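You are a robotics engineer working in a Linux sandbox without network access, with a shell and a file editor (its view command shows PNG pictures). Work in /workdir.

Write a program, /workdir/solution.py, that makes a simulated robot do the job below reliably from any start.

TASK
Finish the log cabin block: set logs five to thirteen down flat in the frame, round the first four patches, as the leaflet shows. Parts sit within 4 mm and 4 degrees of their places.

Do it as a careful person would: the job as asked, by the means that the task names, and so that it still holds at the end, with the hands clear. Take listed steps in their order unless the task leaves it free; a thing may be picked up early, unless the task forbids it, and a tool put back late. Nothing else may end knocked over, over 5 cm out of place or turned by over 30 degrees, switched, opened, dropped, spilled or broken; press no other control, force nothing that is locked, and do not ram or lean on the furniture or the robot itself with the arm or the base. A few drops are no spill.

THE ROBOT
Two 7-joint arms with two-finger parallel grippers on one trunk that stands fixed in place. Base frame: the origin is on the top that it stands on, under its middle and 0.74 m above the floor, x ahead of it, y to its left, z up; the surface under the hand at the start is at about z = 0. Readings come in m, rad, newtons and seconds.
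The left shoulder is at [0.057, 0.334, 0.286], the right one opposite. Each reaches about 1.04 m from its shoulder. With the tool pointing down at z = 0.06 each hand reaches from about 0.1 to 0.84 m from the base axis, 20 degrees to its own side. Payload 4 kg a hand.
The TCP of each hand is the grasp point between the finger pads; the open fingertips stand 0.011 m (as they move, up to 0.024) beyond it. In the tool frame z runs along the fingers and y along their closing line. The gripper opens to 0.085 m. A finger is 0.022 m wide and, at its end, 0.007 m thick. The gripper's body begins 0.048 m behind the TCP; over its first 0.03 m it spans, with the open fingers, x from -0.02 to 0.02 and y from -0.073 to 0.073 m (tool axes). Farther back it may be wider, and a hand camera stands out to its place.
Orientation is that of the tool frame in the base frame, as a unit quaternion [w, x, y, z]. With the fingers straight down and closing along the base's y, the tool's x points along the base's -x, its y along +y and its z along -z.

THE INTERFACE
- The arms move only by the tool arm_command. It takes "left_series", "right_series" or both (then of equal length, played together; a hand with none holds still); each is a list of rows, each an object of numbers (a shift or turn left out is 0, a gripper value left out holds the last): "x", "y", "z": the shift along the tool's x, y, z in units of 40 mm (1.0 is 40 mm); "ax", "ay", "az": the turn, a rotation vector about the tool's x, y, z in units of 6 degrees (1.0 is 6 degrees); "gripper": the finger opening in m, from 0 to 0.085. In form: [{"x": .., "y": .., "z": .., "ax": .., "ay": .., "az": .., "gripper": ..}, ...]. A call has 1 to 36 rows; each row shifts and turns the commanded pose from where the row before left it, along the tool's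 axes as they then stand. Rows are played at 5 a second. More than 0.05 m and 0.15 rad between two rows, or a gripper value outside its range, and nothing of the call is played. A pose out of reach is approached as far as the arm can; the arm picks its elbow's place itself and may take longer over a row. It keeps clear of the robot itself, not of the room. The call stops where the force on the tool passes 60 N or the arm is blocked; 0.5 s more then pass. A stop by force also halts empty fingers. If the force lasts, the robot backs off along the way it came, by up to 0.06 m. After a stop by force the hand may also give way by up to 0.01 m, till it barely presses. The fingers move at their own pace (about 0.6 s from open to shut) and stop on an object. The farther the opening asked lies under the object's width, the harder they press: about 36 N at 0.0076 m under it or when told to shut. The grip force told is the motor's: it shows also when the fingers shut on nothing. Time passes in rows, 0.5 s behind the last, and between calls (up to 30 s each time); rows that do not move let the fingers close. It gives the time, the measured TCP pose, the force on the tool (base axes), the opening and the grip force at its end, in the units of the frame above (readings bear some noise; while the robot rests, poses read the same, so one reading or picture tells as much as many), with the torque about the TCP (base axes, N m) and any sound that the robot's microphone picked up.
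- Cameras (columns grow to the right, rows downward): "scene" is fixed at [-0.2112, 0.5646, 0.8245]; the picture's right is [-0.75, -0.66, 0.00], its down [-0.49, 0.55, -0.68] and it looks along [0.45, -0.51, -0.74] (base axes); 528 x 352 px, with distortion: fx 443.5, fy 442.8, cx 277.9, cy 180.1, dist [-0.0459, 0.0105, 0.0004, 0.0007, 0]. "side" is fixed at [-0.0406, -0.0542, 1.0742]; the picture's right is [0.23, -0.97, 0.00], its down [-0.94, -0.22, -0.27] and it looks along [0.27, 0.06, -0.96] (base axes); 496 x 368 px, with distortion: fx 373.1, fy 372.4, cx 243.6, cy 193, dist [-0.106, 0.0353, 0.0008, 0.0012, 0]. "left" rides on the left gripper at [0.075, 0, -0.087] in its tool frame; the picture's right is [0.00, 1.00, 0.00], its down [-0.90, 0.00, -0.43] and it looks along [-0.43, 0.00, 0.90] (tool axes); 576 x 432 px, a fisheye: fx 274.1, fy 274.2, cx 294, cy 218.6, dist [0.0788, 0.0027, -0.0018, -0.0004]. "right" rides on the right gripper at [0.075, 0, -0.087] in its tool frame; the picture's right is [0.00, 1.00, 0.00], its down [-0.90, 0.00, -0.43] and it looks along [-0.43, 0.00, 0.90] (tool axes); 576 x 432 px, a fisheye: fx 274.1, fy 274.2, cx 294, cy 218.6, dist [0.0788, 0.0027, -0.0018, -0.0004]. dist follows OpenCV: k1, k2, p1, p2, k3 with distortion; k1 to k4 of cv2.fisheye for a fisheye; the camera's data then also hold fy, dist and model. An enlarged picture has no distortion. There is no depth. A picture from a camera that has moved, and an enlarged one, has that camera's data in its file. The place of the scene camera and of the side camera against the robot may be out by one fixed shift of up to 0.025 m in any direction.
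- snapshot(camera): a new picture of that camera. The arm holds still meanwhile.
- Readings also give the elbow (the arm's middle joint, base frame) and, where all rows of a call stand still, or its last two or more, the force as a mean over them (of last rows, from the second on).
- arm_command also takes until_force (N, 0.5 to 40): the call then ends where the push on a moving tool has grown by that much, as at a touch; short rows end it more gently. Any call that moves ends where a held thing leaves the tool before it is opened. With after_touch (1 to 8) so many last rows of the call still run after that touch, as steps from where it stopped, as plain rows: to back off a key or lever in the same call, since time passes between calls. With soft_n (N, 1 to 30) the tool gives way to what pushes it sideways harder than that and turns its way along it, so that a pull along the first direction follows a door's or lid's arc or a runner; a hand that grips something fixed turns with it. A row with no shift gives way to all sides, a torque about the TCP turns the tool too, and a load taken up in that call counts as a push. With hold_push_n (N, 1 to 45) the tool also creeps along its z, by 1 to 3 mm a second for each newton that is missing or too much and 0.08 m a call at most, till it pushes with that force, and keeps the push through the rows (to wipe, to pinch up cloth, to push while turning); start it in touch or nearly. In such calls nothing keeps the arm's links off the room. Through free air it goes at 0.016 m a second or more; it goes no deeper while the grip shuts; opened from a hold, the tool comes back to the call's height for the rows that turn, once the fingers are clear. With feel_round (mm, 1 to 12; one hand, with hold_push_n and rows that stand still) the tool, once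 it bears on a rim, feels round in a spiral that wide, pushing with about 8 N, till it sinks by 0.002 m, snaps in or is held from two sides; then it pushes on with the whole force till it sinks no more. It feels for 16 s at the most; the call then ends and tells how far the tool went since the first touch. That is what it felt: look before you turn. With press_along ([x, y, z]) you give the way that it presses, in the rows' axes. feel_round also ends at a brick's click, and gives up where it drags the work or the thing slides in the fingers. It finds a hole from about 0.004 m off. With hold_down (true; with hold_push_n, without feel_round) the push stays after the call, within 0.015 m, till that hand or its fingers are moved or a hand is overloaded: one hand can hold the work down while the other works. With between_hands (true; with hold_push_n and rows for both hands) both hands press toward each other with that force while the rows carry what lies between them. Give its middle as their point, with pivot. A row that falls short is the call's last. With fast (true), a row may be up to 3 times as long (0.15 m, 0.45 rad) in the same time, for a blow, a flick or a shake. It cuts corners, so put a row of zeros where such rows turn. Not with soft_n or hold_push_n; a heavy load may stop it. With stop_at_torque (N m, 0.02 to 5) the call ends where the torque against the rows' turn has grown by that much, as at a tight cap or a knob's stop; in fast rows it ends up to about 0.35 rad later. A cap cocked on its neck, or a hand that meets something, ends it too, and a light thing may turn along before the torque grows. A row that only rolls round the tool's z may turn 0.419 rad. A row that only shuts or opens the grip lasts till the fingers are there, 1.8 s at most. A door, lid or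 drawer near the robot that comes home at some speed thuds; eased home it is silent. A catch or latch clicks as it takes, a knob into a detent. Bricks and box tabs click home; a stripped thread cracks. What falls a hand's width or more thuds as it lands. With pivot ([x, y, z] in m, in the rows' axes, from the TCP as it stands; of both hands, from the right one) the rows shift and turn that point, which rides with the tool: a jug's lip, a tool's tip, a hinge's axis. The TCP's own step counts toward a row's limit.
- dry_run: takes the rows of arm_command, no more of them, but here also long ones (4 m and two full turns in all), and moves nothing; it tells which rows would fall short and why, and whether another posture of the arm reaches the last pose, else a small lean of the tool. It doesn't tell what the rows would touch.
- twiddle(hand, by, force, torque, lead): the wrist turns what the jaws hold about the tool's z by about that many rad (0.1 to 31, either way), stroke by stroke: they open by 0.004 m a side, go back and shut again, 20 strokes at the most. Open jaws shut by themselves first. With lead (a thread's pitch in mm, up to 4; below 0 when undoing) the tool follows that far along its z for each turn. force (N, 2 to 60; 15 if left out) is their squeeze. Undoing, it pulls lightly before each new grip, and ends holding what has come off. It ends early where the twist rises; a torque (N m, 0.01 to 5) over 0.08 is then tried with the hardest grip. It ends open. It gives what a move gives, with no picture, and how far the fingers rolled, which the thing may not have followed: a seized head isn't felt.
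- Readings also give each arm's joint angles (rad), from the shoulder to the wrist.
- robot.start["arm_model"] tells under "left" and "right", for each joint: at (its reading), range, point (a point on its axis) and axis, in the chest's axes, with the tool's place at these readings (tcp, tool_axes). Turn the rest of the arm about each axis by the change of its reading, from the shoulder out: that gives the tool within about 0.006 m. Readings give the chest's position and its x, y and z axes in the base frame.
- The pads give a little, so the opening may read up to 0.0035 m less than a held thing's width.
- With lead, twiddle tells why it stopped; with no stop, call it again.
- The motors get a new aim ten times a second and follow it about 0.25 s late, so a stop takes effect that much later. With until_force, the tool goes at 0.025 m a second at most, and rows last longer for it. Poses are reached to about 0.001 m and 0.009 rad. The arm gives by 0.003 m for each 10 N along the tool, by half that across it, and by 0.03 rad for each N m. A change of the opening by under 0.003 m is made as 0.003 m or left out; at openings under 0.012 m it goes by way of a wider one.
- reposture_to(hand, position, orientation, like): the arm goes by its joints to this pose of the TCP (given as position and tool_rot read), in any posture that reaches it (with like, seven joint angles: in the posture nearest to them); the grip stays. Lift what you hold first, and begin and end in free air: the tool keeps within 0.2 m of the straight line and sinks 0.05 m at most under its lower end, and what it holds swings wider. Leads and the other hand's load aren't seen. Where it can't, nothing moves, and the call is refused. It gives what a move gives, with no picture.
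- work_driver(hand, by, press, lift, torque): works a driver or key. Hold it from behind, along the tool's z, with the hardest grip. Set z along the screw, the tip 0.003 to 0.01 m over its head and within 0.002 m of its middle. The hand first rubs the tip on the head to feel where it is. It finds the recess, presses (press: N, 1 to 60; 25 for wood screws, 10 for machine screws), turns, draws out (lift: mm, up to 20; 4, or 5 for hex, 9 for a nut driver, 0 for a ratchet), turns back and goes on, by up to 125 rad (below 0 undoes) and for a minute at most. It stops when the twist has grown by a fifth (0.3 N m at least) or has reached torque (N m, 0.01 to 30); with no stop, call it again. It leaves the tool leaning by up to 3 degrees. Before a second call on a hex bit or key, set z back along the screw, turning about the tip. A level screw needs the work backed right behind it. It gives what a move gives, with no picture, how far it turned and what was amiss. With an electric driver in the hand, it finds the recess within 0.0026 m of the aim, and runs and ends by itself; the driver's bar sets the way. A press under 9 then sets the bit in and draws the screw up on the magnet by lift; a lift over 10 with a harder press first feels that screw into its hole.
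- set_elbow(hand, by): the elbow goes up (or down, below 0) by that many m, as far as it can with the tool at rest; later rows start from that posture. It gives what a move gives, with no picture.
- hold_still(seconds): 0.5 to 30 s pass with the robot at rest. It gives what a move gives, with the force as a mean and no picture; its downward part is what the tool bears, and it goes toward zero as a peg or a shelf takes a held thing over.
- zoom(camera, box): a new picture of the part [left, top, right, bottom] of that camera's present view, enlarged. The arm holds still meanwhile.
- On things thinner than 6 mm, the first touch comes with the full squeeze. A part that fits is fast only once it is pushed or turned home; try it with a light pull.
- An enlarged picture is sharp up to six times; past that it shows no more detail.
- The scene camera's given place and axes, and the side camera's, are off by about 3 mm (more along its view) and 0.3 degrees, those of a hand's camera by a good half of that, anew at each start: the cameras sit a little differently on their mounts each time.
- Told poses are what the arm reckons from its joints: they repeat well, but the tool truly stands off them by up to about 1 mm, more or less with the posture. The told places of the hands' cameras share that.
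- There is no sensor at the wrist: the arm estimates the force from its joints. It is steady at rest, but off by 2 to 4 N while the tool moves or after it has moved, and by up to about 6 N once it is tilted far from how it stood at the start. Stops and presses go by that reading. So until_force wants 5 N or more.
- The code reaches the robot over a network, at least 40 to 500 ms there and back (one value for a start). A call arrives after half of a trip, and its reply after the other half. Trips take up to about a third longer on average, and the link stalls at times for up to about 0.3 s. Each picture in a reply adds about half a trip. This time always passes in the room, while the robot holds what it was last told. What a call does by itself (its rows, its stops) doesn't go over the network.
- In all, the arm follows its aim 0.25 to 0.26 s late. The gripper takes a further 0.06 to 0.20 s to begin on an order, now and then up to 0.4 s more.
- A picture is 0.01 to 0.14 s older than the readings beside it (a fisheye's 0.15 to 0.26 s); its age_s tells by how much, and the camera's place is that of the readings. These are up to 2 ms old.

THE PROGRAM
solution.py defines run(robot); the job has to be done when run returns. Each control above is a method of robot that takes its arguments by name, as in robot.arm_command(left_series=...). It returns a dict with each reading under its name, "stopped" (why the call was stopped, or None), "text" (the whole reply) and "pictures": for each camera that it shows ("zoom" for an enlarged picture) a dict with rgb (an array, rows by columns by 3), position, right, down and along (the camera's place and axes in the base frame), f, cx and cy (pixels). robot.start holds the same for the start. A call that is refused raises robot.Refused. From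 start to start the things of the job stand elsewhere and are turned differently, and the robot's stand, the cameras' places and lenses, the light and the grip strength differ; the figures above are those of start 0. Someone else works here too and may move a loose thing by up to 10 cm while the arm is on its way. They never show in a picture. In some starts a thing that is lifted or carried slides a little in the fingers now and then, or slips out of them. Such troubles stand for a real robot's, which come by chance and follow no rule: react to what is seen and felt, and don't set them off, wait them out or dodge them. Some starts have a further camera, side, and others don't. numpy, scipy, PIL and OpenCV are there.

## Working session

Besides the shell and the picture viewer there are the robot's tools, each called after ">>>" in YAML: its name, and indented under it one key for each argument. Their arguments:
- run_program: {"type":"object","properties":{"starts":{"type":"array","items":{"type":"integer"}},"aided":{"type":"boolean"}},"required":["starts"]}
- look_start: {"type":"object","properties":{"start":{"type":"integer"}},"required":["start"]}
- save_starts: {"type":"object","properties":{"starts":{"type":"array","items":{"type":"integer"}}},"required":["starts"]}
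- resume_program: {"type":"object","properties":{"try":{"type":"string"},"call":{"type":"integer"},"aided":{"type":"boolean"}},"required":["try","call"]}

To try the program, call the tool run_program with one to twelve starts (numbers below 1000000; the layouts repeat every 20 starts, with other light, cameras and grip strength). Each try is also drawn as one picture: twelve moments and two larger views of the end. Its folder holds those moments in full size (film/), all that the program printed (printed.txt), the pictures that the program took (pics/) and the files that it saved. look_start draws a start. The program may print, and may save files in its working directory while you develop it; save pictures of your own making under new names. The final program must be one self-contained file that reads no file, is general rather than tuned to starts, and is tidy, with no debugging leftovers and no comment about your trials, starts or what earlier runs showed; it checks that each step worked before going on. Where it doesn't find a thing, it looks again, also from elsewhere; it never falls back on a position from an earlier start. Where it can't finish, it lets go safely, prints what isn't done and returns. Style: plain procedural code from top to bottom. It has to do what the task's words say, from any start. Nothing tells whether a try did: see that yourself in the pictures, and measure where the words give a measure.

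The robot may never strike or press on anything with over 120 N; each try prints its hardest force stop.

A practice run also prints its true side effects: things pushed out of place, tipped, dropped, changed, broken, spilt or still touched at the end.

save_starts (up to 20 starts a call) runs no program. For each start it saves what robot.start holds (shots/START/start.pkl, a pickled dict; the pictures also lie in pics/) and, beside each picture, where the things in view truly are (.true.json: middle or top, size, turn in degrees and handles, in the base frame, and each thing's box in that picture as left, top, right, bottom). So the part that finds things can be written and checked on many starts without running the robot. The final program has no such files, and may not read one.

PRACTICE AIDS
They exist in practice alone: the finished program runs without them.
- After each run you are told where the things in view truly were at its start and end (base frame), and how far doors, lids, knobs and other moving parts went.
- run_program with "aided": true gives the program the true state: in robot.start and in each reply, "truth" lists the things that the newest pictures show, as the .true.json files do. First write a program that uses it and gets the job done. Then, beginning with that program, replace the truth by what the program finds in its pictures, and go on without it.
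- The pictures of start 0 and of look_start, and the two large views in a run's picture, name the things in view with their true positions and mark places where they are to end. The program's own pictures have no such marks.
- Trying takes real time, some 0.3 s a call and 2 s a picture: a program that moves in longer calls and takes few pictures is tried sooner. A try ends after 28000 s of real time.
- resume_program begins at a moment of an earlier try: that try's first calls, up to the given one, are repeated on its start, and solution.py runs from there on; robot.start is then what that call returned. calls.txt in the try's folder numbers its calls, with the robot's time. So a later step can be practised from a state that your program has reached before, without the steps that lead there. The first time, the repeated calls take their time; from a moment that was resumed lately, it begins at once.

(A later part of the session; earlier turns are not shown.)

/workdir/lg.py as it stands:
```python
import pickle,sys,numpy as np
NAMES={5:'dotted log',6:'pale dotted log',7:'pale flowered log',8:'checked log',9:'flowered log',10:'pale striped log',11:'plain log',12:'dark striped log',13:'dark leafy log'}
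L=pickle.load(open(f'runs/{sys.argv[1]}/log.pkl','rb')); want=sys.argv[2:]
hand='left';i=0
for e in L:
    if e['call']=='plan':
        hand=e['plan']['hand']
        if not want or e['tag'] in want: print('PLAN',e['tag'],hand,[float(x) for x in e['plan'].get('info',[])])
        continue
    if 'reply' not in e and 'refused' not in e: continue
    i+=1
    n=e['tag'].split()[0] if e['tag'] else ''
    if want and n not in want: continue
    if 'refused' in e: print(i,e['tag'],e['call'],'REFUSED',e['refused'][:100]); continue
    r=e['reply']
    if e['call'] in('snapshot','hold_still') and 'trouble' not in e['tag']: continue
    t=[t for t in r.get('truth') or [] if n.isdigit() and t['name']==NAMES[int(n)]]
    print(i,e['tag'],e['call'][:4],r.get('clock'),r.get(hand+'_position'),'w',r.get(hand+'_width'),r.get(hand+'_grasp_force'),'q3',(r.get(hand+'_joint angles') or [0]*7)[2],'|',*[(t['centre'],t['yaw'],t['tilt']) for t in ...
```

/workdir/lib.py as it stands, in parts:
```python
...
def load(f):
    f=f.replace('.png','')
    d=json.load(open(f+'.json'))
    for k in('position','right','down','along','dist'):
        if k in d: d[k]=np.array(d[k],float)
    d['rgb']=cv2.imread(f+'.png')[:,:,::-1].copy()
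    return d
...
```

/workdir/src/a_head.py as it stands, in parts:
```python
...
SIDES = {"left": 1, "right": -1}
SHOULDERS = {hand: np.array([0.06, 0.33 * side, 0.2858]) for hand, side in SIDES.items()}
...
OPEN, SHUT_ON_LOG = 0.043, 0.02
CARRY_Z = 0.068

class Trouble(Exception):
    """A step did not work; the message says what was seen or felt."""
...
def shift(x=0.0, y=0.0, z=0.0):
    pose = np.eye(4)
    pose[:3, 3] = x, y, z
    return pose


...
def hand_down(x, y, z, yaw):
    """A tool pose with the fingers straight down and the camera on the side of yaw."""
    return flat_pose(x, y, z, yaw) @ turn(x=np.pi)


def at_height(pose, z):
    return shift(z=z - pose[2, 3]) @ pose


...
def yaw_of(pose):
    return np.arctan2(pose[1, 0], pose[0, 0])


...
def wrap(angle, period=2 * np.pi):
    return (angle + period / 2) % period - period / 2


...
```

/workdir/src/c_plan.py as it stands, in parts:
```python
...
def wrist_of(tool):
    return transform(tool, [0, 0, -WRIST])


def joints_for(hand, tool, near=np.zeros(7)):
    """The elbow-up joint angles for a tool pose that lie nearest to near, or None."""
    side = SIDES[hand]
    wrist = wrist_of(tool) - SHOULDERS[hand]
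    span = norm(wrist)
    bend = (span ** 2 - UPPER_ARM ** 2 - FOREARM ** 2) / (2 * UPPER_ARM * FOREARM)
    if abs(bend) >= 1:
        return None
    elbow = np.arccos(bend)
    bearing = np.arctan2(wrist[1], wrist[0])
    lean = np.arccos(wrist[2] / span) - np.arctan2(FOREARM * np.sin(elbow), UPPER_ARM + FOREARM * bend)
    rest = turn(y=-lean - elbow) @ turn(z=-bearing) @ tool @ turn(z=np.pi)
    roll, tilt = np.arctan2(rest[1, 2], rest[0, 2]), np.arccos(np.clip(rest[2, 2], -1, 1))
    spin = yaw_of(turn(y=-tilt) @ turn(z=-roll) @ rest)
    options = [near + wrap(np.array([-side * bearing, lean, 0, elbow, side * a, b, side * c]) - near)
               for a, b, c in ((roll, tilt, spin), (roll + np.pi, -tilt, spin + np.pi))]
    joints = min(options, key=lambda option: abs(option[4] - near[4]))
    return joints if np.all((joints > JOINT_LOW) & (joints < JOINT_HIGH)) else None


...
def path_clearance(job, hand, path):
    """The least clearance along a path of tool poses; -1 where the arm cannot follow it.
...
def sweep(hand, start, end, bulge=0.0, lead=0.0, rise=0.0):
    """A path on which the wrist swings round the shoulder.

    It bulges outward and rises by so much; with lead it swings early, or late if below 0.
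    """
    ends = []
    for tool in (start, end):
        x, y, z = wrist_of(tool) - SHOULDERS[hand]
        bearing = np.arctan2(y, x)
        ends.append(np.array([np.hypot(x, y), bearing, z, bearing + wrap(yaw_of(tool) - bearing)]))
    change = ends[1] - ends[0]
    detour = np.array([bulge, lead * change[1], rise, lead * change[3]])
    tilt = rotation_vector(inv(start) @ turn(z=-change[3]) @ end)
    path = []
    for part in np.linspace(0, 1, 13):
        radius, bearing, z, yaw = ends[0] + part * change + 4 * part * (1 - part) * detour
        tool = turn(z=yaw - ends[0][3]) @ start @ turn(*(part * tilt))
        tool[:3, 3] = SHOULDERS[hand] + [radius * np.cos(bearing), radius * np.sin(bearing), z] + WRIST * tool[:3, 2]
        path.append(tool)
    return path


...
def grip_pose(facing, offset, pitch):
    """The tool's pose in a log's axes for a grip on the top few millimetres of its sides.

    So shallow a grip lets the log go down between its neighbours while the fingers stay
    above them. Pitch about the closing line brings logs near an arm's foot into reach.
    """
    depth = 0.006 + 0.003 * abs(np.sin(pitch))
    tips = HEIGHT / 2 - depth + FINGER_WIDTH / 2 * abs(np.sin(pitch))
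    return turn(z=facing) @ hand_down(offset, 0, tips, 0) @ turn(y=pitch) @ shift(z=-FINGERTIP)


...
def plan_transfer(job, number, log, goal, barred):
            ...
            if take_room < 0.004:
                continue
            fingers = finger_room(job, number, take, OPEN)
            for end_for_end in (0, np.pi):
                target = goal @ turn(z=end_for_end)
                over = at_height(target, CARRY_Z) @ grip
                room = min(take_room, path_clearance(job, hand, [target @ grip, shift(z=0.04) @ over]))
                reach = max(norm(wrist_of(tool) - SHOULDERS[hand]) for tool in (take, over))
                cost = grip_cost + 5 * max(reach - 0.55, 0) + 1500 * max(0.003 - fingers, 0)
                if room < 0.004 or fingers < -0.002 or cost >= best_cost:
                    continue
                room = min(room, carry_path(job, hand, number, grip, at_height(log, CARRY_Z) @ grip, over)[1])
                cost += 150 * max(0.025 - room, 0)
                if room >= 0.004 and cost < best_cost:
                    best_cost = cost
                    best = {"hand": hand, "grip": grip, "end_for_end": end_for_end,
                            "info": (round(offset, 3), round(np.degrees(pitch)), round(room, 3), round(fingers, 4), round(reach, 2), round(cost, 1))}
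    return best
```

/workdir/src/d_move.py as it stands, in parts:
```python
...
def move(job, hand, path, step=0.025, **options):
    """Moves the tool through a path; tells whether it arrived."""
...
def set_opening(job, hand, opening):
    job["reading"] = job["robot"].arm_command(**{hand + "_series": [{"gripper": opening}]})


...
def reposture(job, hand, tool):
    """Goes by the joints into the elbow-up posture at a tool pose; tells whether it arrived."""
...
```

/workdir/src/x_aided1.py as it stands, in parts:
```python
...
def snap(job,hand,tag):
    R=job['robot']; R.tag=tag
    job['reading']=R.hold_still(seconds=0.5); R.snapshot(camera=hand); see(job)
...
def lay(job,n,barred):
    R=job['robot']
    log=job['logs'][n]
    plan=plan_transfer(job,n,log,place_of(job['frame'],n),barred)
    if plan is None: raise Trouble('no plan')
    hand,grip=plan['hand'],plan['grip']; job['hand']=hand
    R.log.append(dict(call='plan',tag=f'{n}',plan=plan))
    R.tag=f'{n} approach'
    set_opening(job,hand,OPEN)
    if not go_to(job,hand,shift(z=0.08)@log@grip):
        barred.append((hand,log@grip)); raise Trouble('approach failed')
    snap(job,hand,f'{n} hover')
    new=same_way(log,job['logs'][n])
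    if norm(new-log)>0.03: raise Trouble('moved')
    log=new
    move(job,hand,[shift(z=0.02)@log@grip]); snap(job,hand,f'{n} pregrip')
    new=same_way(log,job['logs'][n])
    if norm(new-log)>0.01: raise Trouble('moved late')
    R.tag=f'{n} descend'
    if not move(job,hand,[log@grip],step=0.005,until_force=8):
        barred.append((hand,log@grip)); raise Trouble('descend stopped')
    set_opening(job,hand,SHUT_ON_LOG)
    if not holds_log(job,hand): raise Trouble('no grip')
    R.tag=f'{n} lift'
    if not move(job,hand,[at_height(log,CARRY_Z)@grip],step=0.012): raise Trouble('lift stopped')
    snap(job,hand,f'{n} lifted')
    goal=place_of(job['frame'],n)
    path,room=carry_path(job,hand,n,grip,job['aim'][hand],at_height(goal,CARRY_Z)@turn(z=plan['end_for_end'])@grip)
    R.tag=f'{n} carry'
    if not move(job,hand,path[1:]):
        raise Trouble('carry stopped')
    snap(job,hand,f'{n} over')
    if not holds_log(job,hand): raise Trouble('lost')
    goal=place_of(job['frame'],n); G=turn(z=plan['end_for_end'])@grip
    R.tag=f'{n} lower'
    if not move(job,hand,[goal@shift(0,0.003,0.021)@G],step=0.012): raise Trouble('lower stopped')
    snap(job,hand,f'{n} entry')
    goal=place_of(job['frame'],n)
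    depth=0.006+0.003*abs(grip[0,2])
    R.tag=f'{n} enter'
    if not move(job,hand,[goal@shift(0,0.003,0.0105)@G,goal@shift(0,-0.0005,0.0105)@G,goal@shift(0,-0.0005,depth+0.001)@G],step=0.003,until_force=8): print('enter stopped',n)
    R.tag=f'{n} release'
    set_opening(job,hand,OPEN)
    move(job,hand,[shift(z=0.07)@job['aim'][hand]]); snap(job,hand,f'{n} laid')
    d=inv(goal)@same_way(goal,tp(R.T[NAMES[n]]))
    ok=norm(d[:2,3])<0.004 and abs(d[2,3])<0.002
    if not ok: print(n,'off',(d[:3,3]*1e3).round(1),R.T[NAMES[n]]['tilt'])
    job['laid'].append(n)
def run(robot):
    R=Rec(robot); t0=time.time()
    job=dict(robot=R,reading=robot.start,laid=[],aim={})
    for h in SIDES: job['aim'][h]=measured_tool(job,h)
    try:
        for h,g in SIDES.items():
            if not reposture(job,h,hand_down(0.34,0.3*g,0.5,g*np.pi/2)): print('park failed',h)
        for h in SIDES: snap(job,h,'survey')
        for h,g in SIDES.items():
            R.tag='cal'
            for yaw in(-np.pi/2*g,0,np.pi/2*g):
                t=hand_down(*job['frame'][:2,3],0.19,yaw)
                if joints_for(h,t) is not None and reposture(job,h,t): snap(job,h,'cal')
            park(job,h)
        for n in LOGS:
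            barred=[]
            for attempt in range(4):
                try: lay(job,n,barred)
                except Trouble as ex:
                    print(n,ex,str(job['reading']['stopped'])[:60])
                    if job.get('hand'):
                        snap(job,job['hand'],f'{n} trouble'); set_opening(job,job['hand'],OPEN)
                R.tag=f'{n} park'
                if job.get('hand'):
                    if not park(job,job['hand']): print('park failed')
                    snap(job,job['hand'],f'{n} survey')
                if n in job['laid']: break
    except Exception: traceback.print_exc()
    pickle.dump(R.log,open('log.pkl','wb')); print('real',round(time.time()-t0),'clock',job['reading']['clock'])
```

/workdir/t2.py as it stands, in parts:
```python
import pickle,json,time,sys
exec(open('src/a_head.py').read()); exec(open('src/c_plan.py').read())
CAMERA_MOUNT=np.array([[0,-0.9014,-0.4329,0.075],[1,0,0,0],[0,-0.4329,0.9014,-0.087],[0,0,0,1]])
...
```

```bash
cd /workdir; cat > lg2.py <<'EOF'
import pickle,sys,numpy as np
from scipy.spatial.transform import Rotation as Rot
NAMES={5:'dotted log',6:'pale dotted log',7:'pale flowered log',8:'checked log',9:'flowered log',10:'pale striped log',11:'plain log',12:'dark striped log',13:'dark leafy log'}
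for run in sys.argv[1:]:
  L=pickle.load(open(f'runs/{run}/log.pkl','rb')); print(run); line=''
  for e in L:
    if e['call']=='plan':
        if line: print(line)
        hand=e['plan']['hand']; n=int(e['tag']); line=f"{n}{hand[0]} {[float(x) for x in e['plan']['info'][:2]]}"; continue
    if e['call']!='arm_command' or 'reply' not in e: continue
    k=e['tag'].split()[-1] if e['tag'] else ''
    if k in('lift','carry','lower','enter'):
        r=e['reply']; t=[t for t in r['truth'] if t['name']==NAMES[n]]
        if not t: continue
        t=t[0]; w,x,y,z=r[hand+'_tool_rot']; R=Rot.from_quat([x,y,z,w]).as_matrix()
        d=R.T@(np.array(t['centre'])-r[hand+'_position'])*1e3
        line+=f" | {k[:2]} {d[0]:.0f},{d[1]:.0f},{d[2]:.0f} t{min(t['tilt'],180-t['tilt'])} q3 {r[hand+'_joint angles'][2]:.1f}"+(' LOST r'+r['stopped'].split()[3]+f"/{len(e['kw'][hand+'_series'])}" if r['stopped'] else '')
  print(line)
EOF
python3 lg2.py 009_start40 009_start41; python3 lg.py 009_start41 6 8 11 | grep -E "carry|lift|PLAN" | cut -c1-190; grep -h "held thing" -r runs/009_start41/calls.txt | head -3; python3 - <<'EOF'
import pickle
L=pickle.load(open('/workdir/runs/009_start41/log.pkl','rb'))
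for e in L:
    if 'reply' in e and e['reply'].get('stopped'): print(e['reply']['text'][:700].replace('\n',' / ')); print({k:v for k,v in e['reply'].items() if 'sound' in k or 'heard' in k}); break
EOF
```

```text
009_start40
5l [0.0, 0.0] | li -0,-0,25 t0 q3 0.1 | ca -1,0,25 t0 q3 -0.3 | lo -1,0,25 t0 q3 -0.3 | en -1,0,25 t0 q3 -0.2
6r [-0.01, 10.0] | li 9,1,29 t0 q3 -0.0 | ca 9,1,30 t4 q3 0.1 | lo 9,1,30 t4 q3 0.1 | en 8,1,31 t4 q3 0.1
7r [0.0, 5.0] | li 1,1,25 t0 q3 -0.0 | ca -1,0,26 t0 q3 -0.5 | lo -1,-0,26 t0 q3 -0.5 | en -1,-0,26 t0 q3 -0.5
8l [0.0, 0.0] | li 1,0,25 t0 q3 0.0 | ca 0,-24,79 t17 q3 -0.5 LOST r23/36
8l [0.01, 0.0]
8l [0.01, 0.0]
8l [0.01, 0.0]
9l [0.0, 5.0] | li 0,-1,26 t0 q3 -0.0 | ca -0,-0,26 t0 q3 0.4 | lo 1,-0,26 t0 q3 0.3 | en 0,0,26 t0 q3 0.3
10l [0.0, 0.0] | li 0,0,25 t0 q3 -0.0 | ca 0,-0,25 t0 q3 0.9 | lo 1,0,25 t0 q3 0.8 | en 1,1,25 t0 q3 0.8
11r [0.0, 0.0] | li 0,0,25 t0 q3 0.0 | ca 1,0,25 t0 q3 -0.3 | lo 1,0,25 t1 q3 -0.3 | en 1,-0,25 t0 q3 -0.3
12l [0.0, 10.0] | li -0,0,27 t0 q3 -0.0 | ca -1,-0,30 t2 q3 0.0 | lo -1,-1,30 t2 q3 -0.0 | en -1,-0,30 t1 q3 -0.0
13r [0.01, 5.0] | li -10,-1,24 t0 q3 0.0 | ca -17,11,75 t1 q3 -0.5 LOST r18/36
13r [0.01, 5.0] | li -11,1,25 t1 q3 -0.0 | ca -21,0,54 t8 q3 -0.8 LOST r32/36
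13l [0.01, 5.0] | li -14,-5,51 t8 q3 -0.0 LOST r3/3
13l [0.01, 5.0] | li -14,-5,46 t8 q3 -0.0 LOST r2/3
009_start41
5l [0.0, 0.0] | li -0,0,25 t0 q3 0.0 | ca 0,1,25 t0 q3 -0.9 | ca 0,1,25 t0 q3 -1.1 | lo 0,0,25 t0 q3 -1.1 | en 0,-0,25 t0 q3 -1.1
6r [0.0, 0.0] | li -0,0,25 t0 q3 0.0 | ca -1,9,72 t61 q3 -0.5 LOST r20/36
7l [0.01, 0.0] | li -10,-0,26 t0 q3 -0.1 | ca -10,-0,25 t0 q3 -1.2 | lo -11,-0,25 t0 q3 -1.2 | en -10,-0,25 t0 q3 -1.1
8l [0.0, 0.0] | li -1,-0,25 t0 q3 -0.0 | ca -1,4,59 t89 q3 0.0 LOST r20/20
8l [0.0, 0.0]
8l [0.0, 0.0]
8l [0.0, 0.0]
9l [-0.01, 15.0] | li 8,0,30 t0 q3 -0.0 | ca 8,0,30 t0 q3 -0.6 | lo 8,-0,30 t0 q3 -0.6 | en 8,-0,30 t0 q3 -0.6
10l [0.0, 0.0] | li 0,1,25 t0 q3 -0.0 | ca -0,0,25 t0 q3 0.9 | lo -0,-0,25 t0 q3 0.8 | en 0,0,24 t0 q3 0.8
11r [0.0, 0.0] | li -0,-1,75 t0 q3 0.0 LOST r5/5
11r [0.0, 0.0] | li -0,0,25 t0 q3 0.0 | ca -1,-0,25 t0 q3 -0.4 | lo -1,1,25 t0 q3 -0.4 | en -1,0,26 t0 q3 -0.4
12r [-0.01, 10.0] | li 9,-0,28 t0 q3 -0.0 | ca 9,-1,29 t0 q3 -0.2 | lo 9,-1,28 t0 q3 -0.2 | en 10,-0,28 t0 q3 -0.2
13r [0.01, 5.0] | li -11,-0,25 t0 q3 0.1 | ca -11,-1,25 t0 q3 -1.1 | ca -11,-0,25 t0 q3 -1.3 | lo -10,-0,25 t0 q3 -1.3 | en -10,-0,25 t0 q3 -1.2
PLAN 6 right [0.0, 0.0, 0.085, 0.0172, 0.38, 0.0]
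71 6 lift arm_ 147.4 [0.3152, -0.3322, 0.0937] w 0.0312 25.8 q3 0.0 | ([0.315, -0.332, 0.069], -89.0, 0) 
74 6 carry arm_ 153.6 [0.3359, -0.183, 0.0932] w 0.02 0.1 q3 -0.469 | ([0.336, -0.192, 0.021], 0.0, 119) stopped in row 20 (right hand): the held
PLAN 8 left [0.0, 0.0, 0.065, 0.0177, 0.52, 0.0]
137 8 lift arm_ 249.8 [0.473, 0.266, 0.093] w 0.0308 24.9 q3 -0.026 | ([0.473, 0.267, 0.068], -89.0, 0) 
140 8 carry arm_ 255.9 [0.4174, -0.0324, 0.0932] w 0.0183 0.0 q3 0.002 | ([0.414, -0.032, 0.034], -90.0, 91) stopped in row 20 (left hand): the held 
PLAN 8 left [0.0, 0.0, 0.09, 0.003, 0.52, 0.0]
PLAN 8 left [0.0, 0.0, 0.09, 0.003, 0.52, 0.0]
PLAN 8 left [0.0, 0.0, 0.09, 0.003, 0.52, 0.0]
PLAN 11 right [0.0, 0.0, 0.052, 0.017, 0.48, 0.0]
271 11 lift arm_ 485.8 [0.4374, -0.3271, 0.0908] w 0.0196 0.0 q3 0.012 | ([0.439, -0.327, 0.016], -90.0, 0) stopped in row 5 (right hand): the held 
PLAN 11 right [0.0, 0.0, 0.052, 0.018, 0.48, 0.0]
290 11 lift arm_ 509.4 [0.439, -0.3271, 0.0934] w 0.0308 26.1 q3 0.03 | ([0.439, -0.327, 0.068], -90.0, 0) 
293 11 carry arm_ 516.2 [0.3352, 0.0498, 0.0933] w 0.0308 26.2 q3 -0.377 | ([0.334, 0.05, 0.068], 0.0, 0) 
clock: 153.6 / left_position: [0.3401, 0.2999, 0.4999] / left_tool_rot: [0.001, 0.706, 0.708, -0.001] / left_force: [0.3, -0.9, 0.3] / left_ft_torque: [0.02, 0.05, 0.27] / left_width: 0.0848 / left_grasp_force: 0.1 / left_joint angles: [-0.033, -0.033, -0.124, 1.271, -0.007, 1.904, -1.667] / left_elbow: [0.045, 0.335, 0.7057] / right_position: [0.3359, -0.183, 0.0932] / right_tool_rot: [0.0, 0.997, 0.079, -0.001] / right_force: [-1.6, -0.8, 0.3] / right_ft_torque: [0.03, -0.33, 0.13] / right_width: 0.02 / right_grasp_force: 0.1 / right_joint angles: [0.12, 0.433, -0.469, 2.227, 0.368, 0.553, -0.712] / right_elbow: [0.2341, -0.315, 0.669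] / right joints allow a turn about the tool's z of: [4.014, -4.712] / chest position: [-0.0
{}
```

View /workdir/runs/009_start41/film.png

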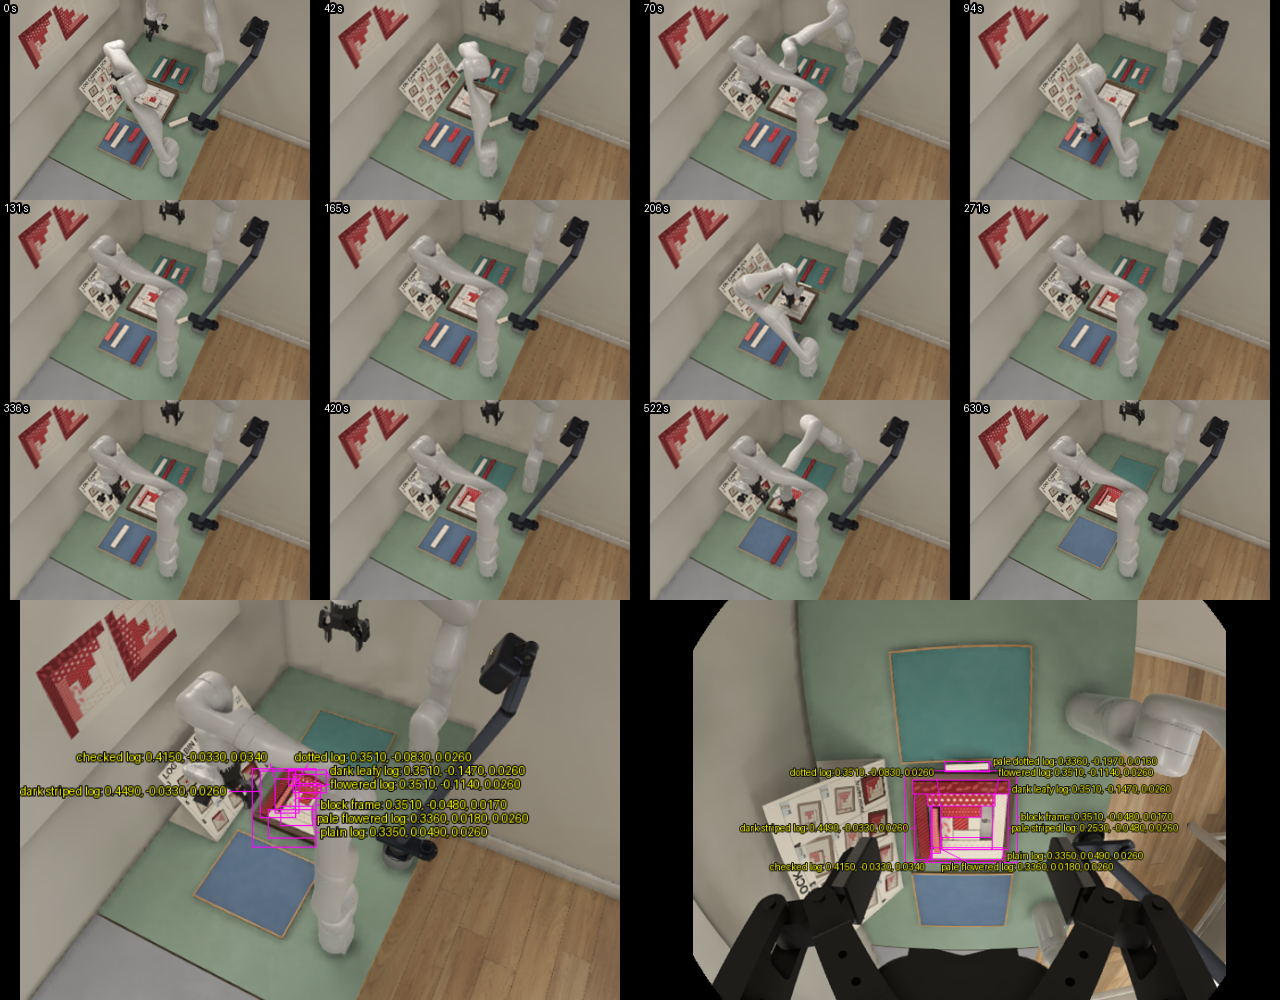

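```bash
cd /workdir; cat > lg3.py <<'EOF'
import pickle,sys,numpy as np
for run in sys.argv[1:]:
  L=pickle.load(open(f'runs/{run}/log.pkl','rb')); print(run); t=0; tot={}
  for e in L:
    if e['call']=='plan': hand=e['plan']['hand']; continue
    if 'reply' not in e or 'clock' not in e['reply']: continue
    r=e['reply']; k=(e['tag'].split()[-1] if e['tag'] else '',e['call'][:4]); tot[k]=tot.get(k,0)+r['clock']-t; t=r['clock']
    if e['tag'].endswith('lift') and e['call']=='arm_command': a=r[hand+'_elbow'],r[hand+'_position']
    if e['tag'].endswith('carry'): print('  ',e['tag'],hand,np.round(a[1][:2],2),np.round(r[hand+'_position'][:2],2),'elbow',np.round(a[0],2),np.round(r[hand+'_elbow'],2),np.round(r[hand+'_joint angles'],1))
  print({k:round(v) for k,v in tot.items() if v>8})
EOF
python3 lg3.py 009_start40 009_start41
```

```text
009_start40
   5 carry left [0.35 0.37] [0.31 0.03] elbow [0.2  0.34 0.68] [0.23 0.2  0.65] [ 0.7  0.5 -0.3  2.   0.2  0.7  2. ]
   6 carry right [ 0.3  -0.29] [0.25 0.05] elbow [ 0.18 -0.34  0.69] [ 0.15 -0.15  0.66] [ 1.1  0.5  0.1  2.1 -0.3  0.5  0.9]
   7 carry right [0.23 0.36] [0.3  0.13] elbow [0.16 0.04 0.47] [ 0.28 -0.12  0.58] [ 0.8  0.8 -0.5  1.5  0.3  1.   1.9]
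   8 carry left [0.48 0.41] [0.45 0.2 ] elbow [0.28 0.38 0.64] [0.3  0.35 0.63] [-0.   0.6 -0.5  1.9  0.4  0.7 -0.5]
   9 carry left [ 0.19 -0.28] [ 0.31 -0.  ] elbow [0.14 0.02 0.55] [0.14 0.13 0.65] [ 1.2  0.5  0.4  2.  -0.2  0.6 -0.8]
   10 carry left [0.41 0.34] [0.22 0.06] elbow [0.24 0.34 0.67] [0.04 0.13 0.65] [ 1.7  0.5  0.9  2.3 -0.6  0.7 -1.9]
   11 carry right [ 0.41 -0.24] [0.29 0.16] elbow [ 0.24 -0.29  0.66] [ 0.24 -0.09  0.58] [ 0.9  0.8 -0.3  1.4  0.3  1.  -1.3]
   12 carry left [0.29 0.38] [0.41 0.09] elbow [0.17 0.39 0.69] [0.25 0.24 0.65] [ 0.5  0.5  0.   2.  -0.3  0.6  1.3]
   13 carry right [ 0.36 -0.28] [ 0.39 -0.17] elbow [ 0.21 -0.29  0.68] [ 0.25 -0.31  0.66] [ 0.1  0.5 -0.5  2.2  0.5  0.5 -0.6]
   13 carry right [ 0.39 -0.18] [ 0.32 -0.04] elbow [ 0.22 -0.26  0.67] [ 0.32 -0.28  0.62] [ 0.2  0.7 -0.8  2.   0.6  0.8  1.4]
{('', 'repo'): 16, ('survey', 'hold'): 20, ('cal', 'repo'): 44, ('approach', 'arm_'): 52, ('approach', 'repo'): 110, ('hover', 'hold'): 17, ('hover', 'arm_'): 22, ('pregrip', 'hold'): 17, ('descend', 'arm_'): 46, ('lift', 'arm_'): 18, ('lifted', 'hold'): 11, ('carry', 'arm_'): 58, ('lower', 'arm_'): 9, ('entry', 'hold'): 8, ('enter', 'arm_'): 17, ('release', 'arm_'): 17, ('park', 'arm_'): 51, ('park', 'repo'): 116, ('trouble', 'hold'): 9, ('trouble', 'arm_'): 14}
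009_start41
   5 carry left [0.34 0.23] [0.37 0.  ] elbow [0.2  0.28 0.68] [0.36 0.26 0.58] [ 0.3  0.8 -0.9  1.8  0.8  1.   0.5]
   5 carry left [0.34 0.23] [ 0.35 -0.08] elbow [0.2  0.28 0.68] [0.39 0.21 0.51] [ 0.4  1.  -1.1  1.6  1.   1.2  1.4]
   6 carry right [ 0.32 -0.33] [ 0.34 -0.18] elbow [ 0.18 -0.34  0.69] [ 0.23 -0.32  0.67] [ 0.1  0.4 -0.5  2.2  0.4  0.6 -0.7]
   7 carry left [0.14 0.03] [0.33 0.02] elbow [0.12 0.18 0.68] [0.38 0.29 0.55] [ 0.2  0.9 -1.2  1.9  1.   1.1  1.4]
   8 carry left [0.47 0.27] [ 0.42 -0.03] elbow [0.28 0.31 0.64] [0.25 0.14 0.61] [0.8 0.7 0.  1.6 0.  0.8 0.8]
   9 carry left [ 0.25 -0.33] [ 0.37 -0.11] elbow [0.17 0.02 0.55] [0.35 0.15 0.53] [ 0.6  1.  -0.6  1.2  0.2  1.2  2.1]
   10 carry left [0.41 0.27] [ 0.25 -0.05] elbow [0.24 0.31 0.67] [0.04 0.06 0.61] [ 1.7  0.7  0.9  1.9 -0.7  0.9 -2. ]
   11 carry right [ 0.44 -0.33] [0.34 0.05] elbow [ 0.26 -0.33  0.66] [ 0.26 -0.17  0.62] [ 0.7  0.7 -0.4  1.7  0.3  0.8 -1.2]
   12 carry right [0.26 0.28] [ 0.45 -0.05] elbow [ 0.17 -0.03  0.56] [ 0.28 -0.24  0.63] [ 0.4  0.6 -0.2  1.8 -0.1  0.7  1.1]
   13 carry right [ 0.38 -0.35] [ 0.37 -0.17] elbow [ 0.22 -0.32  0.67] [ 0.32 -0.42  0.61] [-0.3  0.7 -1.1  2.1  0.8  0.8  0.7]
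   13 carry right [ 0.38 -0.35] [ 0.34 -0.15] elbow [ 0.22 -0.32  0.67] [ 0.38 -0.43  0.55] [-0.3  0.9 -1.3  2.1  1.   1.1  1.6]
{('', 'repo'): 25, ('survey', 'hold'): 20, ('cal', 'repo'): 43, ('approach', 'arm_'): 43, ('approach', 'repo'): 74, ('hover', 'hold'): 15, ('hover', 'arm_'): 19, ('pregrip', 'hold'): 15, ('descend', 'arm_'): 37, ('lift', 'arm_'): 16, ('lifted', 'hold'): 10, ('carry', 'arm_'): 65, ('lower', 'arm_'): 9, ('entry', 'hold'): 8, ('enter', 'arm_'): 16, ('release', 'arm_'): 16, ('park', 'arm_'): 45, ('park', 'repo'): 99, ('trouble', 'hold'): 14, ('trouble', 'arm_'): 12}
```

```bash
cd /workdir; python3 - <<'EOF'
s=open('src/c_plan.py').read()
s=s.replace("depth = 0.006 + 0.003 * abs(np.sin(pitch))","depth = GRIP_DEPTH")
s=s.replace("                cost = grip_cost + 5 * max(reach - 0.55, 0) + 1500 * max(0.003 - fingers, 0)\n",
"""                twist = abs(wrist_twist(hand, over) - wrist_twist(hand, take))
                cost = grip_cost + 5 * max(reach - 0.55, 0) + 1500 * max(0.003 - fingers, 0) + 0.2 * twist ** 2
""")
s=s.replace('''def joints_for(''','''def wrist_twist(hand, tool):
    """How far the camera's side is turned from pointing away from the shoulder."""
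    x, y, _ = wrist_of(tool) - SHOULDERS[hand]
    return wrap(yaw_of(tool) - np.arctan2(y, x))


def joints_for(''')
s=s.replace("bearing + wrap(yaw_of(tool) - bearing)]","bearing + wrist_twist(hand, tool)]")
open('src/c_plan.py','w').write(s)
s=open('src/a_head.py').read()
s=s.replace("CARRY_Z = 0.068","GRIP_DEPTH, CARRY_Z = 0.0135, 0.062")
open('src/a_head.py','w').write(s)
s=open('src/x_aided1.py').read()
s=s.replace('''    if not move(job,hand,path[1:]):
        raise Trouble('carry stopped')
''','''    for part in(path[1:7],path[7:]):
        if not move(job,hand,part): raise Trouble('carry stopped')
        if abs(job['reading'][hand+'_joint angles'][2])>0.35: job['reading']=R.set_elbow(hand=hand,by=0.2)
''')
s=s.replace("goal@shift(0,0.003,0.021)@G],step=0.012)","goal@shift(0,0.001,0.024)@G],step=0.012)")
s=s.replace("[goal@shift(0,0.003,0.0105)@G,goal@shift(0,-0.0005,0.0105)@G,goal@shift(0,-0.0005,depth+0.001)@G]","[goal@shift(0,0.0005,GRIP_DEPTH+0.001)@G,goal@shift(0,-0.0003,GRIP_DEPTH+0.001)@G]")
s=s.replace('''    R.tag=f'{n} release'
''','''    R.tag=f'{n} release'
    set_opening(job,hand,0.034)
''')
s=s.replace('''    log=job['logs'][n]
    plan=''','''    log=job['logs'][n]
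    tl=R.T[NAMES[n]]['tilt']
    if min(tl,180-tl)>4:
        print(n,'lies tilted',R.T[NAMES[n]]['centre'],tl)
        for h in sorted(SIDES,key=lambda h:norm(log[:2,3]-SHOULDERS[h][:2])):
            ts=[t for t in(hand_down(*log[:2,3],0.14,yaw_of(log)+k*np.pi/2) for k in range(4)) if path_clearance(job,h,[t])>0.01][:3]
            if ts:
                job['hand']=h
                for t in ts:
                    if reposture(job,h,at_height(t,0.2)) and move(job,h,[t]): snap(job,h,f'{n} odd')
                break
        job['laid'].append(n); return
    plan=''')
s=s.replace("    if not ok: print(n,'off'","    if not ok or R.T[NAMES[n]]['tilt']%180>1: print(n,'off'")
s=s.replace("print(n,ex,str(job['reading']['stopped'])[:60])","print(n,ex,str(job['reading']['stopped'])[30:60])")
open('src/x_aided1.py','w').write(s)
EOF
python3 t2.py; cat src/a_head.py src/c_plan.py src/d_move.py src/x_aided1.py > solution.py
```

```text
0 0.8 12l(0.0, 15.0, 0.024, 0.1676, 0.4, 2.1)
1 1.4 9l(0.0, 15.0, 0.022, 0.0799, 0.62, 2.8)
2 0.7
3 0.5 12r(0.0, 15.0, 0.029, 0.1773, 0.69, 2.5)
4 0.6
5 0.7 9l(0.01, 5.0, 0.026, 0.1008, 0.7, 2.1)
6 1.1 7l(0.03, -30.0, 0.049, 0.019, 0.45, 9.2)
7 2.9 6l(0.0, 15.0, 0.023, 0.0168, 0.6, 2.4) 9l(0.0, 0.0, 0.016, 0.0798, 0.68, 2.2)
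8 0.9 7r(0.0, 0.0, 0.012, 0.0666, 0.56, 2.1)
9 3.9 7l(0.02, -20.0, 0.038, 0.0187, 0.39, 5.4) 10l(0.0, 0.0, 0.009, 0.0084, 0.43, 2.6) 12l(0.0, -15.0, 0.088, 0.1774, 0.33, 2.7)
10 0.8
11 0.8 10r(0.0, -10.0, 0.012, 0.1308, 0.55, 3.6)
12 0.7 9r(-0.02, 10.0, 0.025, 0.067, 0.48, 2.3)
13 0.9 9l(0.01, 5.0, 0.024, 0.0796, 0.71, 2.3)
14 2.3 7r(-0.02, 10.0, 0.008, 0.1125, 0.44, 5.5) 9l(0.01, 5.0, 0.015, 0.0799, 0.71, 3.5)
15 9.4 8l(0.01, 0.0, 0.006, 0.1196, 0.56, 4.5)
16 0.8 6r(0.0, 15.0, 0.023, 0.0173, 0.47, 2.1)
17 1.1 9l(0.01, 0.0, 0.022, 0.0801, 0.7, 2.1)
18 0.7 9r(0.01, -10.0, 0.1, 0.0798, 0.4, 2.2)
19 0.6
```

>>> run_program:
  starts: [40,41,43,44,46,47]
  aided: true

```text
start 40: the program ran to its end; ended at 589 s after 354 calls; force stops 0; side effects: none; picture: runs/010_start40/film.png
truly, at the start (base frame, m): block frame middle [0.314, 0.064, 0.017], turned -88.0 degrees; pale flowered log middle [0.225, 0.366, 0.016], turned -88.0 degrees; dark striped log middle [0.287, 0.374, 0.016], turned -91.0 degrees; dotted log middle [0.349, 0.366, 0.016], turned -89.0 degrees; pale striped log middle [0.412, 0.338, 0.016], turned -85.0 degrees; checked log middle [0.475, 0.412, 0.016], turned 97.0 degrees; flowered log middle [0.194, -0.281, 0.016], turned 105.0 degrees; pale dotted log middle [0.292, -0.276, 0.016], turned -76.0 degrees; dark leafy log middle [0.354, -0.267, 0.016], turned -74.0 degrees; plain log middle [0.412, -0.243, 0.016], turned -77.0 degrees; blue log tray middle [0.349, 0.37, 0.006], turned -90.0 degrees; log cabin leaflet middle [0.633, 0.015, 0.133], turned -90.0 degrees; teal log tray middle [0.323, -0.272, 0.006], turned -75.0 degrees
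truly, at the end (base frame, m): block frame middle [0.314, 0.064, 0.017], turned -88.0 degrees; pale flowered log middle [0.296, 0.13, 0.026], turned -178.0 degrees; dark striped log middle [0.412, 0.084, 0.026], turned -88.0 degrees; dotted log middle [0.315, 0.03, 0.026], turned -178.0 degrees; pale striped log middle [0.216, 0.061, 0.026], turned -88.0 degrees; checked log middle [0.478, 0.368, 0.018], turned 96.0 degrees; flowered log middle [0.316, -0.002, 0.026], turned -178.0 degrees; pale dotted log middle [0.247, 0.061, 0.026], turned -88.0 degrees; dark leafy log middle [0.318, -0.034, 0.026], turned 2.0 degrees; plain log middle [0.296, 0.162, 0.026], turned 2.0 degrees
6 moved late 
8 carry stopped the held thing left the tool; 
8 lies tilted [0.478, 0.368, 0.018] 6
9 lift stopped the held thing left the tool; 
park failed
real 772 clock 588.9

start 41: the program ran to its end; ended at 558 s after 355 calls; force stops 0; side effects: none; picture: runs/010_start41/film.png
truly, at the start (base frame, m): block frame middle [0.351, -0.048, 0.017], turned -90.0 degrees; pale flowered log middle [0.13, 0.019, 0.008], turned -131.0 degrees; dark striped log middle [0.256, 0.294, 0.016], turned -91.0 degrees; dotted log middle [0.339, 0.227, 0.016], turned 86.0 degrees; pale striped log middle [0.411, 0.274, 0.016], turned -92.0 degrees; checked log middle [0.473, 0.266, 0.016], turned -89.0 degrees; flowered log middle [0.253, -0.343, 0.016], turned -86.0 degrees; pale dotted log middle [0.315, -0.332, 0.016], turned -89.0 degrees; dark leafy log middle [0.377, -0.338, 0.016], turned -87.0 degrees; plain log middle [0.438, -0.327, 0.016], turned -90.0 degrees; log cabin leaflet middle [0.634, -0.002, 0.133], turned -90.0 degrees; blue log tray middle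 [0.349, 0.27, 0.006], turned -90.0 degrees; teal log tray middle [0.346, -0.335, 0.006], turned -88.0 degrees
truly, at the end (base frame, m): block frame middle [0.351, -0.048, 0.017], turned -90.0 degrees; pale flowered log middle [0.336, 0.018, 0.026], turned 180.0 degrees; dark striped log middle [0.453, -0.033, 0.034], turned -91.0 degrees; dotted log middle [0.351, -0.084, 0.026], turned -1.0 degrees; pale striped log middle [0.253, -0.048, 0.026], turned -90.0 degrees; checked log middle [0.429, -0.005, 0.026], turned -91.0 degrees; flowered log middle [0.351, -0.115, 0.026], turned 0.0 degrees; pale dotted log middle [0.285, -0.048, 0.026], turned -90.0 degrees; dark leafy log middle [0.351, -0.147, 0.026], turned 0.0 degrees; plain log middle [0.335, 0.051, 0.035], turned 0.0 degrees
8 carry stopped  the held thing left the tool;
8 descend stopped  the force on the tool changed
8 descend stopped  the force on the tool changed
8 descend stopped the force on the tool changed 
11 off [-0.1  0.6  9. ] 5
12 off [0.9 3.6 8. ] 45
real 720 clock 558.0

start 43: the program ran to its end; ended at 474 s after 313 calls; force stops 0; side effects: none; picture: runs/010_start43/film.png
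truly, at the start (base frame, m): block frame middle [0.289, 0.105, 0.017], turned -90.0 degrees; pale flowered log middle [0.095, 0.133, 0.008], turned 109.0 degrees; dark striped log middle [0.237, 0.424, 0.016], turned -91.0 degrees; dotted log middle [0.299, 0.416, 0.016], turned -89.0 degrees; pale striped log middle [0.361, 0.424, 0.016], turned -92.0 degrees; checked log middle [0.423, 0.416, 0.016], turned -89.0 degrees; flowered log middle [0.199, -0.209, 0.016], turned -91.0 degrees; pale dotted log middle [0.262, -0.204, 0.016], turned -93.0 degrees; dark leafy log middle [0.323, -0.214, 0.016], turned -92.0 degrees; plain log middle [0.385, -0.209, 0.016], turned -94.0 degrees; blue log tray middle [0.299, 0.42, 0.006], turned -90.0 degrees; log cabin leaflet middle [0.588, 0.106, 0.133], turned -90.0 degrees; teal log tray middle [0.292, -0.209, 0.006], turned -92.0 degrees
truly, at the end (base frame, m): block frame middle [0.289, 0.105, 0.017], turned -90.0 degrees; pale flowered log middle [0.274, 0.172, 0.026], turned 179.0 degrees; dark striped log middle [0.388, 0.12, 0.026], turned -90.0 degrees; dotted log middle [0.29, 0.07, 0.026], turned 180.0 degrees; pale striped log middle [0.191, 0.105, 0.026], turned -90.0 degrees; checked log middle [0.356, 0.121, 0.026], turned -90.0 degrees; flowered log middle [0.289, 0.038, 0.026], turned 0.0 degrees; pale dotted log middle [0.222, 0.105, 0.026], turned -90.0 degrees; dark leafy log middle [0.288, 0.006, 0.026], turned 0.0 degrees; plain log middle [0.273, 0.203, 0.026], turned 0.0 degrees
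real 644 clock 473.8

start 44: the program ran to its end; ended at 525 s after 313 calls; force stops 0; side effects: none; picture: runs/010_start44/film.png
truly, at the start (base frame, m): block frame middle [0.325, -0.027, 0.017], turned 90.0 degrees; pale flowered log middle [0.029, 0.156, 0.008], turned 102.0 degrees; dark striped log middle [0.287, 0.274, 0.016], turned -91.0 degrees; dotted log middle [0.359, 0.253, 0.016], turned 89.0 degrees; pale striped log middle [0.411, 0.274, 0.016], turned -92.0 degrees; checked log middle [0.473, 0.266, 0.016], turned -89.0 degrees; flowered log middle [0.082, -0.152, 0.008], turned -100.0 degrees; pale dotted log middle [0.318, -0.326, 0.016], turned -91.0 degrees; dark leafy log middle [0.38, -0.334, 0.016], turned -90.0 degrees; plain log middle [0.459, -0.306, 0.016], turned 87.0 degrees; log cabin leaflet middle [0.636, -0.04, 0.133], turned -91.0 degrees; blue log tray middle [0.349, 0.27, 0.006], turned -90.0 degrees; teal log tray middle [0.349, -0.33, 0.006], turned -90.0 degrees
truly, at the end (base frame, m): block frame middle [0.325, -0.027, 0.017], turned 90.0 degrees; pale flowered log middle [0.341, -0.093, 0.026], turned 0.0 degrees; dark striped log middle [0.227, -0.043, 0.026], turned -90.0 degrees; dotted log middle [0.325, 0.008, 0.026], turned 0.0 degrees; pale striped log middle [0.423, -0.028, 0.026], turned -90.0 degrees; checked log middle [0.258, -0.043, 0.026], turned -89.0 degrees; flowered log middle [0.325, 0.039, 0.026], turned 0.0 degrees; pale dotted log middle [0.392, -0.027, 0.026], turned -90.0 degrees; dark leafy log middle [0.325, 0.071, 0.026], turned 0.0 degrees; plain log middle [0.34, -0.126, 0.026], turned 180.0 degrees
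real 668 clock 524.0

start 46: the program ran to its end; ended at 621 s after 353 calls; force stops 0; side effects: none; picture: runs/010_start46/film.png
truly, at the start (base frame, m): block frame middle [0.258, 0.068, 0.017], turned -97.0 degrees; pale flowered log middle [0.175, 0.366, 0.016], turned -88.0 degrees; dark striped log middle [0.237, 0.374, 0.016], turned -91.0 degrees; dotted log middle [0.299, 0.366, 0.016], turned -89.0 degrees; pale striped log middle [0.361, 0.374, 0.016], turned -92.0 degrees; checked log middle [0.566, 0.387, 0.008], turned 130.0 degrees; flowered log middle [0.19, -0.257, 0.016], turned -85.0 degrees; pale dotted log middle [0.251, -0.245, 0.016], turned -87.0 degrees; dark leafy log middle [0.314, -0.248, 0.016], turned -86.0 degrees; plain log middle [0.375, -0.236, 0.016], turned -88.0 degrees; log cabin leaflet middle [0.575, 0.062, 0.133], turned -88.0 degrees; blue log tray middle [0.299, 0.37, 0.006], turned -90.0 degrees; teal log tray middle [0.283, -0.246, 0.006], turned -86.0 degrees
truly, at the end (base frame, m): block frame middle [0.258, 0.068, 0.017], turned -97.0 degrees; pale flowered log middle [0.251, 0.136, 0.026], turned 173.0 degrees; dark striped log middle [0.357, 0.072, 0.026], turned -97.0 degrees; dotted log middle [0.254, 0.034, 0.026], turned 173.0 degrees; pale striped log middle [0.159, 0.08, 0.026], turned -97.0 degrees; checked log middle [0.326, 0.075, 0.026], turned 83.0 degrees; flowered log middle [0.249, 0.002, 0.026], turned -7.0 degrees; pale dotted log middle [0.191, 0.077, 0.026], turned -97.0 degrees; dark leafy log middle [0.246, -0.029, 0.026], turned -7.0 degrees; plain log middle [0.254, 0.167, 0.026], turned -7.0 degrees
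8 carry stopped the held thing left the tool; 
13 lift stopped  the held thing left the tool;
real 808 clock 620.0

start 47: the program ran to its end; ended at 509 s after 312 calls; force stops 0; side effects: none; picture: runs/010_start47/film.png
truly, at the start (base frame, m): block frame middle [0.3, 0.014, 0.017], turned -95.0 degrees; pale flowered log middle [0.086, 0.198, 0.008], turned -112.0 degrees; dark striped log middle [0.237, 0.324, 0.016], turned -91.0 degrees; dotted log middle [0.293, 0.274, 0.016], turned 102.0 degrees; pale striped log middle [0.361, 0.324, 0.016], turned -92.0 degrees; checked log middle [0.6, 0.356, 0.008], turned 103.0 degrees; flowered log middle [0.198, -0.331, 0.016], turned -89.0 degrees; pale dotted log middle [0.26, -0.324, 0.016], turned -92.0 degrees; dark leafy log middle [0.322, -0.332, 0.016], turned -90.0 degrees; plain log middle [0.384, -0.325, 0.016], turned -93.0 degrees; log cabin leaflet middle [0.576, 0.038, 0.133], turned -87.0 degrees; blue log tray middle [0.299, 0.32, 0.006], turned -90.0 degrees; teal log tray middle [0.291, -0.328, 0.006], turned -91.0 degrees
truly, at the end (base frame, m): block frame middle [0.3, 0.014, 0.017], turned -95.0 degrees; pale flowered log middle [0.29, 0.082, 0.026], turned 175.0 degrees; dark striped log middle [0.399, 0.021, 0.026], turned -95.0 degrees; dotted log middle [0.296, -0.021, 0.026], turned -5.0 degrees; pale striped log middle [0.202, 0.022, 0.026], turned -96.0 degrees; checked log middle [0.368, 0.024, 0.026], turned 85.0 degrees; flowered log middle [0.293, -0.052, 0.026], turned -4.0 degrees; pale dotted log middle [0.233, 0.019, 0.026], turned -96.0 degrees; dark leafy log middle [0.291, -0.084, 0.026], turned -5.0 degrees; plain log middle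 [0.293, 0.113, 0.026], turned -5.0 degrees
real 676 clock 508.2
```

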